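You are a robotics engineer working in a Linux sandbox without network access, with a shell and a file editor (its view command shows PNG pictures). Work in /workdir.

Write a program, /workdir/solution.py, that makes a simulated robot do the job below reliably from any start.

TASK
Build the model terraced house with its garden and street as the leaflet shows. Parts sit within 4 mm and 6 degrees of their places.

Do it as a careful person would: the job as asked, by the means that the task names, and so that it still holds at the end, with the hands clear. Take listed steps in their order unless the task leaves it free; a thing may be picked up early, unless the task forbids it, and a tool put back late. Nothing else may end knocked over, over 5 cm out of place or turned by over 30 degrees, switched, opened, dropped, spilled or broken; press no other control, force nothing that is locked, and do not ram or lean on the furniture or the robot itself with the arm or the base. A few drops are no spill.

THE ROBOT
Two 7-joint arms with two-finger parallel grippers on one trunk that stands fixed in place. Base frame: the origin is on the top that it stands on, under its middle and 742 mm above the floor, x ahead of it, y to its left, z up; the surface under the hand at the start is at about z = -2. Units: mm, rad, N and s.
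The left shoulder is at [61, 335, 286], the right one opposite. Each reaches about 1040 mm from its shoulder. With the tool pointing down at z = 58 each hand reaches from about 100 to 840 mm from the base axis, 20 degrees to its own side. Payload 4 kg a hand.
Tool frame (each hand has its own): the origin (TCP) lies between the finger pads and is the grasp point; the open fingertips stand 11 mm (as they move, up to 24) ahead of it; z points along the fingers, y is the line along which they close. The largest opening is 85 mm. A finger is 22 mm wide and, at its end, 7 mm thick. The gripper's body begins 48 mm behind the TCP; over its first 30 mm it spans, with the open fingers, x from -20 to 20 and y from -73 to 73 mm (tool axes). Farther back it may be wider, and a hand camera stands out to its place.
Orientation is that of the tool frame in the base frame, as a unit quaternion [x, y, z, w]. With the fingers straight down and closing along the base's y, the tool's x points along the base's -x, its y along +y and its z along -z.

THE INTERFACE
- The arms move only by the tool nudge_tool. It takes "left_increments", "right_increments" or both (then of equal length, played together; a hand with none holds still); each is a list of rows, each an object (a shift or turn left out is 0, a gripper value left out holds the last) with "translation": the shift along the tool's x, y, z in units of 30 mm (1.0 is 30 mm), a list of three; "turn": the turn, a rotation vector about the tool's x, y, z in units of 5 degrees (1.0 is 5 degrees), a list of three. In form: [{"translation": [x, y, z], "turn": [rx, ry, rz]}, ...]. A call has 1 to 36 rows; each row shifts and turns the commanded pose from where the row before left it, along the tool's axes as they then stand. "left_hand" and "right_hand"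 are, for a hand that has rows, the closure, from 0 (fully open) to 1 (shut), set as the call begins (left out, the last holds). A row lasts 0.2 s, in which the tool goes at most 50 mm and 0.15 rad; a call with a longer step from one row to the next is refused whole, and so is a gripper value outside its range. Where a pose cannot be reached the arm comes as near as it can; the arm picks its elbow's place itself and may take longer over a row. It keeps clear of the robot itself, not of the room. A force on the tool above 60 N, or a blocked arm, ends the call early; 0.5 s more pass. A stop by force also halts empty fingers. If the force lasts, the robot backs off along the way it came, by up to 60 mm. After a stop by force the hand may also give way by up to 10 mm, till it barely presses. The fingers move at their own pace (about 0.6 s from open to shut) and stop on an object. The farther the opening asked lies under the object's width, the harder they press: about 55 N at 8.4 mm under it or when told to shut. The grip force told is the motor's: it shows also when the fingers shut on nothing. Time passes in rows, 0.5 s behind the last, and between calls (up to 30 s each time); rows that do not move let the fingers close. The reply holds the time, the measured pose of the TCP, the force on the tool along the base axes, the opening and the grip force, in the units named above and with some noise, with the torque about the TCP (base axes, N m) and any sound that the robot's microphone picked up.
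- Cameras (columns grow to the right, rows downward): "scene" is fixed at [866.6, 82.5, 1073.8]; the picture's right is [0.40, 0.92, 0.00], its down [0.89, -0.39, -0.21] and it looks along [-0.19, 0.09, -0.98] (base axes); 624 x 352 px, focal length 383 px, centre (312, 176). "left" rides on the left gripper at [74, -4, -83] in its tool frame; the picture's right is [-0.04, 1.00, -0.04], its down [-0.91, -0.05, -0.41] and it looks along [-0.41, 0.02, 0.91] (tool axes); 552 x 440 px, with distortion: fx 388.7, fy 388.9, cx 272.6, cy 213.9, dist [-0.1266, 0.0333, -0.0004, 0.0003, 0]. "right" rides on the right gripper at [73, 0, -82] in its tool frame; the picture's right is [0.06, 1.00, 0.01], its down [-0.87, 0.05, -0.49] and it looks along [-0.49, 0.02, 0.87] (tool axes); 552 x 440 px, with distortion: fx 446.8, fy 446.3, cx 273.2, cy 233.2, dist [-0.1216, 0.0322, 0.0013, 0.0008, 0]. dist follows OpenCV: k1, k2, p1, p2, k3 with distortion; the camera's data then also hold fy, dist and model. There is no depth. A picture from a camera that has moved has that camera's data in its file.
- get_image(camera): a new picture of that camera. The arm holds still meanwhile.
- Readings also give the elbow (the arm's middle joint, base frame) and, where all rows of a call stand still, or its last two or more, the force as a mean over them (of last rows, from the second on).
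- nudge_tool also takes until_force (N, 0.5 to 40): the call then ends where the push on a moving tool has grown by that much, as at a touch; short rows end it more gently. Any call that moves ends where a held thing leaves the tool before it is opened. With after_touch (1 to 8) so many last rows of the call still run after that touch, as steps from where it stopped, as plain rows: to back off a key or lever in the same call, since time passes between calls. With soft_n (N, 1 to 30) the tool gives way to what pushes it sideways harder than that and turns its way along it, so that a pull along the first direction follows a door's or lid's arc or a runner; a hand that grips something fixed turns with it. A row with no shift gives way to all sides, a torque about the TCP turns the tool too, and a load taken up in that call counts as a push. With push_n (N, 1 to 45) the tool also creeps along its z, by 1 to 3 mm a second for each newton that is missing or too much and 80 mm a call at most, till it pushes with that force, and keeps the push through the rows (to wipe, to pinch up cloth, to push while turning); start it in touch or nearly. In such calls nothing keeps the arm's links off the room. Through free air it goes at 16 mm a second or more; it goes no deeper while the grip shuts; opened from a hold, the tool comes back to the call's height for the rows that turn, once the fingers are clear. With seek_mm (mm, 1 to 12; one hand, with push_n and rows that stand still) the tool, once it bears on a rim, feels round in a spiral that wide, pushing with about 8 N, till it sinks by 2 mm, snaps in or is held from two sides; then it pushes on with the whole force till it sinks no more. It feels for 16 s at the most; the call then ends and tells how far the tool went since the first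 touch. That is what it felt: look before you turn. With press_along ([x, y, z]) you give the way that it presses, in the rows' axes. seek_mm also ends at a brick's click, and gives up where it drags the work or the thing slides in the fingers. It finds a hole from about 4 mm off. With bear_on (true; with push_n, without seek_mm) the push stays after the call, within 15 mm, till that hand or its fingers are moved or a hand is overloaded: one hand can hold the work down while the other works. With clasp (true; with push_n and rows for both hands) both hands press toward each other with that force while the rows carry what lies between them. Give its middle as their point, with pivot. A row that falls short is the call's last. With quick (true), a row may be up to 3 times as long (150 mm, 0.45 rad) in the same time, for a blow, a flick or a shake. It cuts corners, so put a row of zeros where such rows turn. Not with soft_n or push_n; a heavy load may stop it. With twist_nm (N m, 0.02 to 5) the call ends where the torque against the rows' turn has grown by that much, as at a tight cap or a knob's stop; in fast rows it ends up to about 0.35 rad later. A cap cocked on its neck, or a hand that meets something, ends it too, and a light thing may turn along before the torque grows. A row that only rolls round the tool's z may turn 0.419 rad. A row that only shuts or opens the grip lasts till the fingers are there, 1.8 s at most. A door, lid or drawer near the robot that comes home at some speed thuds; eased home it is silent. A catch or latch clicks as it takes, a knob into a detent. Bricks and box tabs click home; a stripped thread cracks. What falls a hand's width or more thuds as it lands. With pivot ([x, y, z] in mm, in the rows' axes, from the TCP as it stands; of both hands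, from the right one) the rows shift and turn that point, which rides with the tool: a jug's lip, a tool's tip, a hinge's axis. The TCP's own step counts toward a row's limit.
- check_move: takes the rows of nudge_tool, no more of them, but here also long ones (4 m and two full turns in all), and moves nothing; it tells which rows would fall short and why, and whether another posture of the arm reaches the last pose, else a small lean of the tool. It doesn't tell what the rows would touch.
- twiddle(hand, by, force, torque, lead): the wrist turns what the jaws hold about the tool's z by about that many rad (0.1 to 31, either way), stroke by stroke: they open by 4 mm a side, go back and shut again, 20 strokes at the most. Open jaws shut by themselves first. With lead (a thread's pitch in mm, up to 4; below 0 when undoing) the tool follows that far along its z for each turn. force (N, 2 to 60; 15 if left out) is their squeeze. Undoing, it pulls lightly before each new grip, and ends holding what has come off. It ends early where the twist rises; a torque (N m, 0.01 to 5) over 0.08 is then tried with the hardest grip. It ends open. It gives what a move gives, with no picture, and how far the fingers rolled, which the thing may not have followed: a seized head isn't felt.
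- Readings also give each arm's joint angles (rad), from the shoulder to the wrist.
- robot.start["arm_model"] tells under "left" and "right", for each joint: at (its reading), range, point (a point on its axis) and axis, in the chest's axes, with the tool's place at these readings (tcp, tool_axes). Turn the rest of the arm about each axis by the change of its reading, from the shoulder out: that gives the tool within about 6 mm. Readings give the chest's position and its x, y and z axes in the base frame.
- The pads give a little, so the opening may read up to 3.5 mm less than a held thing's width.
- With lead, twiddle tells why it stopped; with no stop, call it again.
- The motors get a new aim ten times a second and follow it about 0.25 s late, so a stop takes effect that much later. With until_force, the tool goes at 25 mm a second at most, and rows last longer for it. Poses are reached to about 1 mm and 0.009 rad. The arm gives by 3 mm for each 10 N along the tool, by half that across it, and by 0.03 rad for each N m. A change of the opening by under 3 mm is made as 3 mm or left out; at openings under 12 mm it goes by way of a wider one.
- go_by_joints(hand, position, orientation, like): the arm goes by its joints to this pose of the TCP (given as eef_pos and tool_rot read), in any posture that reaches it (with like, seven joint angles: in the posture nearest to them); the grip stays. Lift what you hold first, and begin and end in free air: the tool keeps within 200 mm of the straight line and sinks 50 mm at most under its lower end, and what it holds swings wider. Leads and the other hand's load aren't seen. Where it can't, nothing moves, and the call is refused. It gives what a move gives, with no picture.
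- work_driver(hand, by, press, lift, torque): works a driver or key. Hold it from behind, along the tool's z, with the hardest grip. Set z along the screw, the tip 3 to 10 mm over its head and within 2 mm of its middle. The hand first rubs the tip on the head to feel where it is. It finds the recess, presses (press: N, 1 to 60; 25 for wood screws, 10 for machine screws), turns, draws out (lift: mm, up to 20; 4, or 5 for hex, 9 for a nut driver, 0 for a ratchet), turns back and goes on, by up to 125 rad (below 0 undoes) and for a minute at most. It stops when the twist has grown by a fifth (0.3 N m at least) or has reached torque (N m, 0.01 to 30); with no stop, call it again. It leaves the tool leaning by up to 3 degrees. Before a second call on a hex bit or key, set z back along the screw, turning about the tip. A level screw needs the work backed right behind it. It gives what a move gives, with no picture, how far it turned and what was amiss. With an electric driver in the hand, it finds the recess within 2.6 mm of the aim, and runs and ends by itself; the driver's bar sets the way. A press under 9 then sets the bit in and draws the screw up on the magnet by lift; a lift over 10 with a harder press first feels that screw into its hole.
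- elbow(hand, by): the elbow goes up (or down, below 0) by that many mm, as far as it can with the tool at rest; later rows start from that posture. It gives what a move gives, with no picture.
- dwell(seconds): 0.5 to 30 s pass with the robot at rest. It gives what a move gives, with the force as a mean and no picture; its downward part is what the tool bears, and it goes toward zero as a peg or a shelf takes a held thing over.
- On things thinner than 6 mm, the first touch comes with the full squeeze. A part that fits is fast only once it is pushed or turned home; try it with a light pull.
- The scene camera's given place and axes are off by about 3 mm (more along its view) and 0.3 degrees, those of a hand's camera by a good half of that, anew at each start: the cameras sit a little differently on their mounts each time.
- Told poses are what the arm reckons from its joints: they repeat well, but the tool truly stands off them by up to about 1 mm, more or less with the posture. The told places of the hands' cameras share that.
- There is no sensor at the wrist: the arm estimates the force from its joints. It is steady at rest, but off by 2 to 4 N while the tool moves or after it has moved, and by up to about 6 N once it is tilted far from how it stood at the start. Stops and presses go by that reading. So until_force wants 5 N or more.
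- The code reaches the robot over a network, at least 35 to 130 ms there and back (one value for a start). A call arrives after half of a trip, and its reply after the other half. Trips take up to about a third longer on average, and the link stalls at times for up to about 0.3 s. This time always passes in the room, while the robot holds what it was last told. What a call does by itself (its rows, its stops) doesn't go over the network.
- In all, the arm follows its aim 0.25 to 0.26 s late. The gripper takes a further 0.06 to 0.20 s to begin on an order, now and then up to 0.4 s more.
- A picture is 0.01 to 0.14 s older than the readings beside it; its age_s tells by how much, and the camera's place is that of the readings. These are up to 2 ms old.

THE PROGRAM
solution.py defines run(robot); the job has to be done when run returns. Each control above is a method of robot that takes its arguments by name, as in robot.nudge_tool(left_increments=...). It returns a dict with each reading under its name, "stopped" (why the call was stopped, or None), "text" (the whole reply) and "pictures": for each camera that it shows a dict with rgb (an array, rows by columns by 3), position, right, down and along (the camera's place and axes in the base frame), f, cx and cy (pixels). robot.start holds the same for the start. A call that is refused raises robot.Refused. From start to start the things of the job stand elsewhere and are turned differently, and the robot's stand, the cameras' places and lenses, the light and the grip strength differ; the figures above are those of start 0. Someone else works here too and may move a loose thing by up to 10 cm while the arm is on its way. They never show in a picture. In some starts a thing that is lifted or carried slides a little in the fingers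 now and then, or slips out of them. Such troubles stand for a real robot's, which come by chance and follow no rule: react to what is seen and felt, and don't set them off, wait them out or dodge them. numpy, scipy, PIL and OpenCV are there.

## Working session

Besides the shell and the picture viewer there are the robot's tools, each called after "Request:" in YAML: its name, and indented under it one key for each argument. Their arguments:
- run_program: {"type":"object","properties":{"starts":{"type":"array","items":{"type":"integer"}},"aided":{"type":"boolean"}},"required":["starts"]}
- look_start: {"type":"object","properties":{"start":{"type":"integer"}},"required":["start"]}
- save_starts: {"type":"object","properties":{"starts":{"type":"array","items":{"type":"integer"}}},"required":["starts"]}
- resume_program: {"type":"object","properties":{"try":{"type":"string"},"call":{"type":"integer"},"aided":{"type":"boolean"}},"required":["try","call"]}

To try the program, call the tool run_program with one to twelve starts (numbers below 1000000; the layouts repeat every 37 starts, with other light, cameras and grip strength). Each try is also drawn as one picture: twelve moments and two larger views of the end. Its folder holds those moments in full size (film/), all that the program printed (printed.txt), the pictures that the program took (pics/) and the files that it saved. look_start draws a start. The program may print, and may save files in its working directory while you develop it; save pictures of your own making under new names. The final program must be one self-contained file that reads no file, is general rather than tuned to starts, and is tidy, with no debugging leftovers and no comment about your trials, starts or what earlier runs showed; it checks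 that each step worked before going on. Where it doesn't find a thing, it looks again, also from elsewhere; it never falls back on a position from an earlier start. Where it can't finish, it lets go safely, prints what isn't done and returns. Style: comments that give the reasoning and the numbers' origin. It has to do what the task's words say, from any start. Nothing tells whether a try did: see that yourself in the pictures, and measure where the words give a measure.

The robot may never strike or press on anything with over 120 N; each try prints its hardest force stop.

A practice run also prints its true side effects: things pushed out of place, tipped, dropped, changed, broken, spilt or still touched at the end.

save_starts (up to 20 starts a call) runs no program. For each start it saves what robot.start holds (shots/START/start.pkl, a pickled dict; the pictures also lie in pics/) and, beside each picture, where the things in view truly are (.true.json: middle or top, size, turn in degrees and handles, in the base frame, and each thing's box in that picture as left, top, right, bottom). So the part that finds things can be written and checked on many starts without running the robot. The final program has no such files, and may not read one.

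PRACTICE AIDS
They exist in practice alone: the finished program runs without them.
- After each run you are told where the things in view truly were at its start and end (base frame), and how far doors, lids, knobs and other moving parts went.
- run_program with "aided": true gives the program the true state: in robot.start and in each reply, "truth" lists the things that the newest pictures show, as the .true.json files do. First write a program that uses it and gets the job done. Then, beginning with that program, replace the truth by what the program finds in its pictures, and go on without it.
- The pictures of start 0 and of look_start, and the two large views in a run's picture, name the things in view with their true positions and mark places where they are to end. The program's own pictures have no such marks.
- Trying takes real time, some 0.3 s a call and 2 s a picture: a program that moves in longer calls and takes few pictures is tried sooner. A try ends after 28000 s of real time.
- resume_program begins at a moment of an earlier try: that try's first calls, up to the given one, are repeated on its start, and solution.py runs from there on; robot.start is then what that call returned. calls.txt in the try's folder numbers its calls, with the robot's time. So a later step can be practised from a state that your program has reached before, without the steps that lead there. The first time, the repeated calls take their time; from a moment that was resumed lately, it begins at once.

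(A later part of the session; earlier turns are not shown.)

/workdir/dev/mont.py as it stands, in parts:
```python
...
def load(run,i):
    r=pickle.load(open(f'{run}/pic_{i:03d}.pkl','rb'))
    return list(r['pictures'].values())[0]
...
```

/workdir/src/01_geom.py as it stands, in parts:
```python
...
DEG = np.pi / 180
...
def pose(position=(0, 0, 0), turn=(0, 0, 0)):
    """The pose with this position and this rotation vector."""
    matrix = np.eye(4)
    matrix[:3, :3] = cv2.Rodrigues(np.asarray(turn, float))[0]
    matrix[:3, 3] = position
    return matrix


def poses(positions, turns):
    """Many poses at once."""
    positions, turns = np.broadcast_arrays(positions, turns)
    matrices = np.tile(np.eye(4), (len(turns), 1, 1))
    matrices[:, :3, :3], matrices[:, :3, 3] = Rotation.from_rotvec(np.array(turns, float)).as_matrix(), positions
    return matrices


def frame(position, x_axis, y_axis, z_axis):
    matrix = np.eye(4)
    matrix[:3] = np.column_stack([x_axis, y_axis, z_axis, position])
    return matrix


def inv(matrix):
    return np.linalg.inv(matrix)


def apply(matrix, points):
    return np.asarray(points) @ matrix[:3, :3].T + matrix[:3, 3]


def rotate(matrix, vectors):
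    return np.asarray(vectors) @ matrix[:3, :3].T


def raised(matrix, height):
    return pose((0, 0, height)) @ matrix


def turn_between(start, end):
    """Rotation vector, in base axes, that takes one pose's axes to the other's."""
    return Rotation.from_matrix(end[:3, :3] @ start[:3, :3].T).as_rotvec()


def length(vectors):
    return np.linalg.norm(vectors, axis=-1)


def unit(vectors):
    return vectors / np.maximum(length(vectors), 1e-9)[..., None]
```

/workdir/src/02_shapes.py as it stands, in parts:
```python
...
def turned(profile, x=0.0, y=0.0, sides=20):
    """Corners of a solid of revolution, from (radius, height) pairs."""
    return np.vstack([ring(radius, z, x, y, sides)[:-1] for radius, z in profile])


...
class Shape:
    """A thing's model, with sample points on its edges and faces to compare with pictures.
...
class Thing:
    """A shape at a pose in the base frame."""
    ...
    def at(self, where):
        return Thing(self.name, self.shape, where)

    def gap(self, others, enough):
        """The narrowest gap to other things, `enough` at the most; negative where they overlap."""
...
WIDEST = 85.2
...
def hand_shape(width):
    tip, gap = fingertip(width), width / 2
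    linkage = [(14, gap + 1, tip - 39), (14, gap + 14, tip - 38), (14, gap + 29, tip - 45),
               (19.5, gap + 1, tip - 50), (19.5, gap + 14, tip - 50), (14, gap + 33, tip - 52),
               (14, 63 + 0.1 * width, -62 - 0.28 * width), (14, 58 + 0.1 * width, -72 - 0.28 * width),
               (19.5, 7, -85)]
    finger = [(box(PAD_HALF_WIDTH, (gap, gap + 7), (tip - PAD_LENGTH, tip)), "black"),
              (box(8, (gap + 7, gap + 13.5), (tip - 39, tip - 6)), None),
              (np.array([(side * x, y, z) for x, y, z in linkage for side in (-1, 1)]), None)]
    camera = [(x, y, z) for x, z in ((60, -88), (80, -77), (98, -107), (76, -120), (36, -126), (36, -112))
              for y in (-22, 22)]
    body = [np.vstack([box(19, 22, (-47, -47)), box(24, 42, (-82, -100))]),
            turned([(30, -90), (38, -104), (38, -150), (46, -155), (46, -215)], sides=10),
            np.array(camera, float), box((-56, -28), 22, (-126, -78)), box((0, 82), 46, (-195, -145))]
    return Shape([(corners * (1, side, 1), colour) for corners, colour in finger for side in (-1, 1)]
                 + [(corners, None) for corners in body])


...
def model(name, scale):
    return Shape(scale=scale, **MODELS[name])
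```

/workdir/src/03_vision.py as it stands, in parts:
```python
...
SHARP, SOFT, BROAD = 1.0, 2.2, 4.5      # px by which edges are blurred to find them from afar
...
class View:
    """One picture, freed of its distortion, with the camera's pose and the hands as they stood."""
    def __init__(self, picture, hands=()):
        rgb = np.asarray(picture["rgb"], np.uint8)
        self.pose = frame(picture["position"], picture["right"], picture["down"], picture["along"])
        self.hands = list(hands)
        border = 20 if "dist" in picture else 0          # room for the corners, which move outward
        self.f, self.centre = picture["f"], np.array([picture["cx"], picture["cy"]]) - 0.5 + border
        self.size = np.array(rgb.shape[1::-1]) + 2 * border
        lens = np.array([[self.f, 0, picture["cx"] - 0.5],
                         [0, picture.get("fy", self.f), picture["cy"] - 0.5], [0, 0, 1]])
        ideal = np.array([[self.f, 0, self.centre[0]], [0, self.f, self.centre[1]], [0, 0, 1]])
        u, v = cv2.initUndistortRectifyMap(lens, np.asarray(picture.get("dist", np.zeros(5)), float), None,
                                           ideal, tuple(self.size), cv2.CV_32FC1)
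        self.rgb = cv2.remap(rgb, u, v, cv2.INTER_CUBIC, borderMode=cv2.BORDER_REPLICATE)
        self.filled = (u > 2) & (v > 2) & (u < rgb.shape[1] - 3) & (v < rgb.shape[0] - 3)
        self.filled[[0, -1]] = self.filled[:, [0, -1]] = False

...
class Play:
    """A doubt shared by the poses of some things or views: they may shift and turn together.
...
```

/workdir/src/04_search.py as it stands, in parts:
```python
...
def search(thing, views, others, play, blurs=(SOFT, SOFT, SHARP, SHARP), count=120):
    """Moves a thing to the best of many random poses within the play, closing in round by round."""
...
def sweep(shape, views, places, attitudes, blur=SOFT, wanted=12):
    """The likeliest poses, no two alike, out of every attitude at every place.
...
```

View /workdir/tmp/a.png

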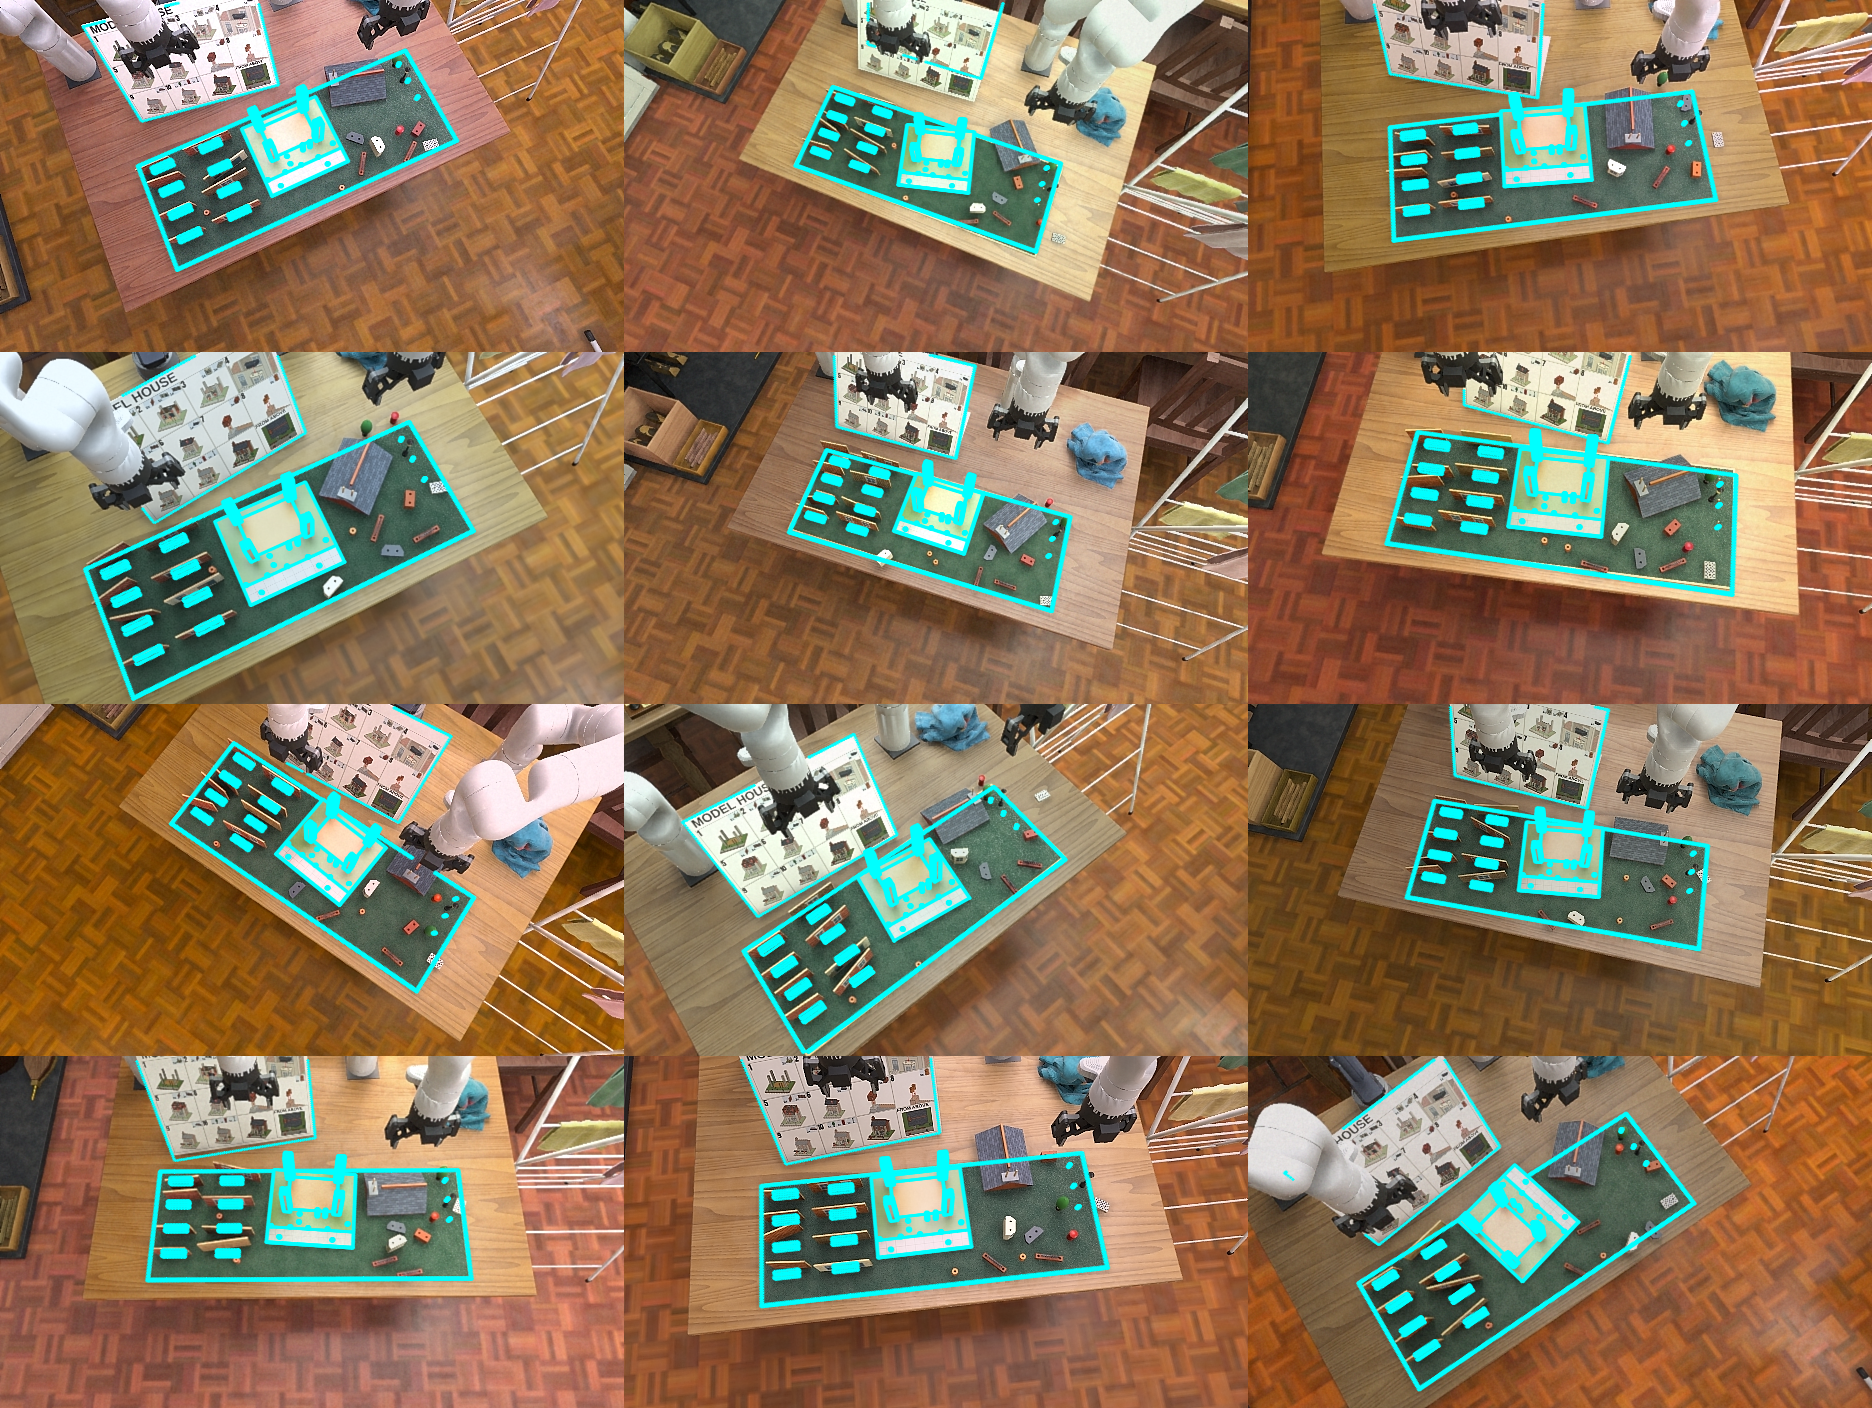

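```bash
cd /workdir && cat > src/05_arms.py <<'E'


# ---------------------------------------------------------------------------------------------
# The arms
# ---------------------------------------------------------------------------------------------

def line(start, end, step=40.0, laps=0):
    """Poses, a row apart, along a straight line. The tool's z swings the shortest way while the
    tool rolls about it, with `laps` full turns added."""
    axis = np.cross(start[:3, 2], end[:3, 2])
    swing = unit(axis) * np.arctan2(length(axis), start[:3, 2] @ end[:3, 2])
    roll = turn_between(pose(turn=swing) @ start, end) @ end[:3, 2] + 2 * np.pi * laps
    shift = end[:3, 3] - start[:3, 3]
    count = int(np.ceil(max(length(shift) / step, np.hypot(length(swing), roll) / 0.14, 1)))
    shares = np.arange(1, count + 1)[:, None] / count
    path = poses(np.zeros(3), shares * swing) @ start @ poses(np.zeros(3), shares * roll * Z)
    path[:, :3, 3] = start[:3, 3] + shares * shift
    return list(path)


def pointing(position, z_axis, x_hint):
    """The pose with this z axis whose x axis is nearest to the hint."""
    y_axis = unit(np.cross(z_axis, x_hint))
    return frame(position, np.cross(y_axis, unit(z_axis)), y_axis, unit(z_axis))


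class Arm:
    """One arm: its readings, its kinematics, its camera and what it holds."""

    def __init__(self, side, start):
        self.side, told = side, start["arm_model"][side]
        chest = frame(start["chest position"], *start["chest axes"])
        self.zero, self.limits = np.array(told["at"]), np.array(told["range"]).T
        self.points, self.axes = apply(chest, told["point"]), unit(rotate(chest, told["axis"]))
        self.tool = squared(chest @ frame(told["tcp"], *told["tool_axes"]))
        self.shoulder, self.wrist = self.points[1], apply(inv(self.tool), self.points[5])
        bones = length(np.diff(self.points[[1, 3, 5]], axis=0))
        self.span = bones.sum() - 12                     # the elbow stays bent by some 20 degrees
        self.links = [Shape([(turned([(52, -45), (52, bone + 45)], sides=8), "white")], pitch=50) for bone in bones]
        self.mount = inv(self.tool) @ View(start["pictures"][side]).pose
        self.trim = np.eye(4)                            # from the camera's told pose to its true one
        self.load = self.hold = None                     # the part held, and its pose in the tool frame
        self.read(start)

    def read(self, reply):
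        turn = Rotation.from_quat(reply[self.side + "_tool_rot"]).as_rotvec()
        self.pose = pose(reply[self.side + "_eef_pos"], turn)
        self.joints = np.array(reply[self.side + "_joint angles"])
        self.width, self.force = reply[self.side + "_width"], np.array(reply[self.side + "_ft_force"])

    def forward(self, joints):
        """The tool's pose, a point on each joint's axis, and those axes."""
        turns = poses(np.zeros(3), self.axes * (joints - self.zero)[:, None])
        turns[:, :3, 3] = self.points - (turns[:, :3, :3] @ self.points[..., None])[..., 0]
        chain = np.array(list(itertools.accumulate(turns, np.matmul)))
        points, axes = (chain[:, :3, :3] @ np.dstack([self.points, self.axes])).transpose(2, 0, 1)
        return chain[-1] @ self.tool, points + chain[:, :3, 3], axes

    def stretch(self, tools):
        """By how much the wrist would lie beyond the arm's span; negative within it."""
        return length(tools[..., :3, :3] @ self.wrist + tools[..., :3, 3] - self.shoulder) - self.span

    def follow(self, joints, path):
        """The joint angles along a path, or None where the arm cannot follow it. Like the robot, this
        changes the angles as little as it can."""
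        if self.stretch(np.array(path)).max() > 2:
            return None
        postures = []
        for target in path:
            for _ in range(8):
                tool, points, axes = self.forward(joints)
                miss = np.r_[(target - tool)[:3, 3] / 1000, turn_between(tool, target)]
                rates = np.vstack([np.cross(axes, tool[:3, 3] - points).T / 1000, axes.T])
                joints = joints + rates.T @ np.linalg.solve(rates @ rates.T + 1e-5 * np.eye(6), miss)
                if length(miss) < 0.01:
                    break
            if length(miss) >= 0.01 or min((joints - self.limits[0]).min(), (self.limits[1] - joints).min()) < 0.05:
                return None
            postures.append(joints)
        return postures

    def hand(self, tool=None, width=None):
        return Thing("hand", hand_shape(round(self.width if width is None else width)),
                     self.pose if tool is None else tool)

    def body(self, tool=None, joints=None):
        """The hand, the two long links and the load, now or at another pose."""
        hand = self.hand(tool)
        ends = self.forward(self.joints if joints is None else joints)[1][[1, 3, 5]]
        links = [Thing("link", link, pointing(a, b - a, Y)) for link, a, b in zip(self.links, ends, ends[1:])]
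        return [hand, *links] + ([self.load.at(hand.pose @ self.hold)] if self.load else [])

    def within_reach(self, tool):
        """The pose, drawn level toward the shoulder as far as the arm's span needs."""
        inward = pose(5 * unit((self.shoulder - tool[:3, 3]) * (1, 1, 0)))
        for _ in range(80):
            tool = inward @ tool if self.stretch(tool) > -5 else tool
        return tool

    def looking(self, eye, target, heading):
        """The tool pose that puts the camera at `eye`, with the target a little above the picture's
        middle (clear of the fingers) and the picture's top toward `heading`."""
        camera = pointing(eye, target - eye, np.cross(target - eye, heading)) @ pose(turn=-4 * DEG * X)
        return camera @ inv(self.mount)


class Rig:
    """Both arms, moving among the things that are known."""

    ROOM = 14.0                                          # mm kept clear on the way

    def __init__(self, robot):
        self.robot, self.things = robot, []
        self.arms = self.left, self.right = Arm("left", robot.start), Arm("right", robot.start)

    def other(self, arm):
        return self.left if arm is self.right else self.right

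    def obstacles(self, *but):
        return [thing for thing in self.things if thing not in (*but, self.left.load, self.right.load)]

    def note(self, reply):
        for arm in self.arms:
            arm.read(reply)
        return reply["stopped"]

    def picture(self, arm=None):
        """A new view from an arm's camera, or from the scene camera."""
        camera = arm.side if arm else "scene"
        view = View(self.robot.get_image(camera=camera)["pictures"][camera])
        if arm:
            arm.pose = view.pose @ inv(arm.mount)        # told with one more digit than the quaternion
            view.pose = view.pose @ arm.trim
            view.hands = [arm.hand(), *self.other(arm).body()[:3]]
        else:
            view.hands = [*self.left.body()[:3], *self.right.body()[:3]]
        return view

    def move(self, arm, path, **options):
        """Takes the tool through the poses, a row each. Returns why it stopped early, or None."""
        steps = [inv(a) @ b for a, b in zip([arm.pose, *path], path)]
        rows = [{"translation": (step[:3, 3] / 30).tolist(),
                 "turn": (turn_between(np.eye(4), step) / (5 * DEG)).tolist()} for step in steps]
        for first in range(0, len(rows), 36):
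            stopped = self.note(self.robot.nudge_tool(**{arm.side + "_increments": rows[first:first + 36]}, **options))
            if stopped:
                return stopped
        return None

    def set_width(self, arm, width):
        self.move(arm, [arm.pose], **{arm.side + "_hand": float(np.clip(1 - width / WIDEST, 0, 1))})

    def room(self, arm, tool, joints, enough=ROOM):
        """The narrowest gap between an arm, with its load, and the things and the other arm."""
        things, partner = self.obstacles(), self.other(arm).body()
        for piece in arm.body(tool, joints):
            # The robot's own guard keeps the arms farther apart than they need be.
            enough = piece.gap(partner, piece.gap(things, enough) + 15) - 15
        return enough

    def route(self, arm, goal):
        """A clear path to a pose: straight, or else up, across and down, as low as will do."""
        start, lowest = arm.pose, max(arm.pose[2, 3], goal[2, 3])
        ways = [[start, goal]]
        for height, upright in itertools.product(np.arange(lowest, max(lowest + 60, 430), 50), (False, True)):
            ends = [pointing(end[:3, 3], -Z, end[:3, 0]) if upright else end for end in (start, goal)]
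            ways.append([arm.within_reach(raised(end, height - end[2, 3])) for end in ends])
        at_start = self.room(arm, start, arm.joints)
        for (up, over), laps in itertools.product(ways, (0, 1, -1)):
            # The arm follows late and cuts corners, so the path rests for a row at each.
            path = line(start, up) + [up] + line(up, over, laps=laps) + [over] + line(over, goal, 30)
            path = line(start, goal, laps=laps) if up is start else path
            postures = arm.follow(arm.joints, path)
            if not postures:
                continue
            at_goal = self.room(arm, goal, postures[-1])
            if at_goal < 2:
                return None
            checks = [(tool, joints) for a, b, joints in zip([start, *path], path, postures) for tool in line(a, b, 14)]
            if all(self.room(arm, tool, joints) >= min(self.ROOM, *[
                    gap - 1 + 0.1 * length((tool - end)[:3, 3]) for gap, end in ((at_start, start), (at_goal, goal))])
                   for tool, joints in checks[::4] + checks):
                return path
        return None

    def travel(self, arm, goal):
        """Takes the tool to a pose by a clear path. Says whether it got there."""
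        path = self.route(arm, goal)
        return bool(path) and not self.move(arm, path) and near(arm.pose, goal, 4, 2)

    def rest_posture(self, arm):
        """Elbow up, fingers down, the wrist in the middle of its range, the hand high on its own side."""
        outward = np.sign(arm.shoulder[1] * arm.axes[0, 2])
        return np.array([0.1 * outward, 0.3, 0, 1.42, 0, 1.42, 0])

    def straighten(self, arm):
        """Goes to the rest posture by the joints, out of whatever posture the arm is in."""
        joints = self.rest_posture(arm)
        tool = arm.forward(joints)[0]
        self.note(self.robot.go_by_joints(hand=arm.side, position=tool[:3, 3].tolist(), like=joints.tolist(),
                                          orientation=Rotation.from_matrix(tool[:3, :3]).as_quat().tolist()))

    def park(self, arm):
        return self.travel(arm, arm.forward(self.rest_posture(arm))[0])

    def look_down(self, arm, target, height):
        """A view of a point from above; the camera leans from the robot's side where it has to."""
        outward = unit((target - arm.shoulder) * (1, 1, 0))
        for _ in range(2):
            for back, higher in itertools.product((0, 50, 100, 160, 230), (0, 60, 120)):
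                eye = target + (height + higher) * Z - back * outward
                if self.travel(arm, arm.looking(eye, target, X + outward * back / 50)):
                    self.move(arm, [arm.pose])
                    return self.picture(arm)
            self.park(self.other(arm))
        return None
E
python3 - <<'E'
s=open('src/01_geom.py').read()
s=s.replace('''    return Rotation.from_matrix(end[:3, :3] @ start[:3, :3].T).as_rotvec()
''','''    return Rotation.from_matrix(end[:3, :3] @ start[:3, :3].T).as_rotvec()


def squared(matrix):
    """The pose with its axes made exactly square and of unit length."""
    return pose(matrix[:3, 3], Rotation.from_matrix(unit(matrix[:3, :3])).as_rotvec())


def near(first, second, mm, degrees):
    return length((first - second)[:3, 3]) < mm and length(turn_between(first, second)) < degrees * DEG
''')
open('src/01_geom.py','w').write(s)
s=open('src/03_vision.py').read()
s=s.replace('''self.pose = frame(picture["position"], picture["right"], picture["down"], picture["along"])''','''self.pose = squared(frame(picture["position"], picture["right"], picture["down"], picture["along"]))''')
open('src/03_vision.py','w').write(s)
s=open('src/02_shapes.py').read()
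s=s.replace('(46, -155), (46, -215)], sides=10)','(46, -155), (50, -350)], sides=10)')
open('src/02_shapes.py','w').write(s)
E
cat > dev/trace.py <<'E'

# ---- development only ----
import pickle as _pk, time as _tm, traceback as _tb
np.set_printoptions(precision=2,suppress=True,linewidth=200)
_T0=_tm.time(); _S={'n':0,'t':0,'c':0,'truth':None}
def log(*a):
    with open('log.txt','a') as f: print(f"[{_S['c']} {_S['t']:.0f}s]",*a,file=f)
class _Spy:
    def __init__(s,r): s.r=r; s.start=r.start; s.Refused=r.Refused
    def __getattr__(s,n):
        def call(**k):
            r=getattr(s.r,n)(**k); _S['c']+=1; _S['t']=r.get('time_s',_S['t']); _S['truth']=r.get('truth',_S['truth']); _S['last']=r
            if n!='get_image':
                h=k.get('hand') or ('left' if 'left_increments' in k else 'right')
                with open('moves.txt','a') as f: print(_S['c'],_S['t'],n[:5],h[0],len(k.get(h+'_increments',[])),{a:b for a,b in k.items() if not isinstance(b,list)},r[h+'_eef_pos'],'F',r[h+'_ft_force'],'w',r[h+'_width'],r[h+'_grasp_force'],'q',np.array(r[h+'_joint angles']),r['stopped'] or '',[l for l in r['text'].split('\n') if 'sound' in l or 'heard' in l] or '',file=f)
            return r
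        return call
_pic=Rig.picture
def _picture(self,arm=None):
    v=_pic(self,arm); r=_S['last']; v.n=_S['n']
    _pk.dump(dict(pictures=r['pictures'],truth=r.get('truth'),pose=v.pose,call=_S['c'],things=[(t.name,t.pose) for t in self.things],scale=getattr(self,'scale',1),
        arms={a.side:dict(pose=a.pose,width=a.width,joints=a.joints,hold=a.hold,load=a.load and a.load.name) for a in self.arms}),open(f"pic_{_S['n']:03d}.pkl",'wb')); _S['n']+=1
    return v
Rig.picture=_picture
_run=run
def run(robot):
    _pk.dump(robot.start,open('start.pkl','wb')); _S['truth']=robot.start.get('truth')
    try: _run(_Spy(robot))
    except Exception: log(_tb.format_exc()); print(_tb.format_exc()[-600:])
    print(f"real {_tm.time()-_T0:.0f} cpu {_tm.process_time():.0f} sim {_S['t']:.0f} pics {_S['n']}")
E
cat > dev/e5.py <<'E'

def grid(xs,ys,z,step): return np.array(list(itertools.product(np.arange(*xs,step),np.arange(*ys,step),[z])))
def yaws(a): return poses((0,0,0),np.outer(a*DEG,Z))
def run(robot):
    g=Rig(robot)
    for a in g.arms[::-1]: g.straighten(a)
    v=g.picture()
    for name,sc,G,A in (('plot',0.96,grid((300,800),(-300,500),10,8),yaws(np.arange(0,360,4.))),('mat',0.96,grid((300,800),(-300,500),0,12),yaws(np.arange(0,360,2.))),('leaflet',1,grid((100,500),(-400,500),-5,12),yaws(np.arange(30,150,3.)))):
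        sh=model(name,sc); C=[Thing(name,sh,p) for p in sweep(sh,[v],G,A,SOFT if name=='plot' else BROAD,wanted=5)]
        m=[search(c,[v],g.things,Play([],c.pose,(6,6,3),(0,0,1.5),0.02*(sc<1)),(BROAD,SOFT,SOFT,SHARP,SHARP)) for c in C]; g.things.append(C[np.argmax(m)])
    mat=g.things[1]
    for arm,xs in ((g.right,(-400,-270,-140,-10)),(g.left,(440,300,160,20))):
        g.set_width(arm,50); g.picture(arm); g.set_width(arm,WIDEST)
        for x,y in [(x,100) for x in xs]+[(x,-100) for x in xs[::-1]]:
            t=_tm.process_time(); v=g.look_down(arm,apply(mat.pose,(x,y,0)),335); log(arm.side,x,y,v and v.eye,round(_tm.process_time()-t,1))
        g.park(arm)
    import os; log(os.cpu_count(),os.uname())
E
cat src/*.py dev/e5.py dev/trace.py > solution.py; python3 -c "import solution"
```

```text
(no output)
```

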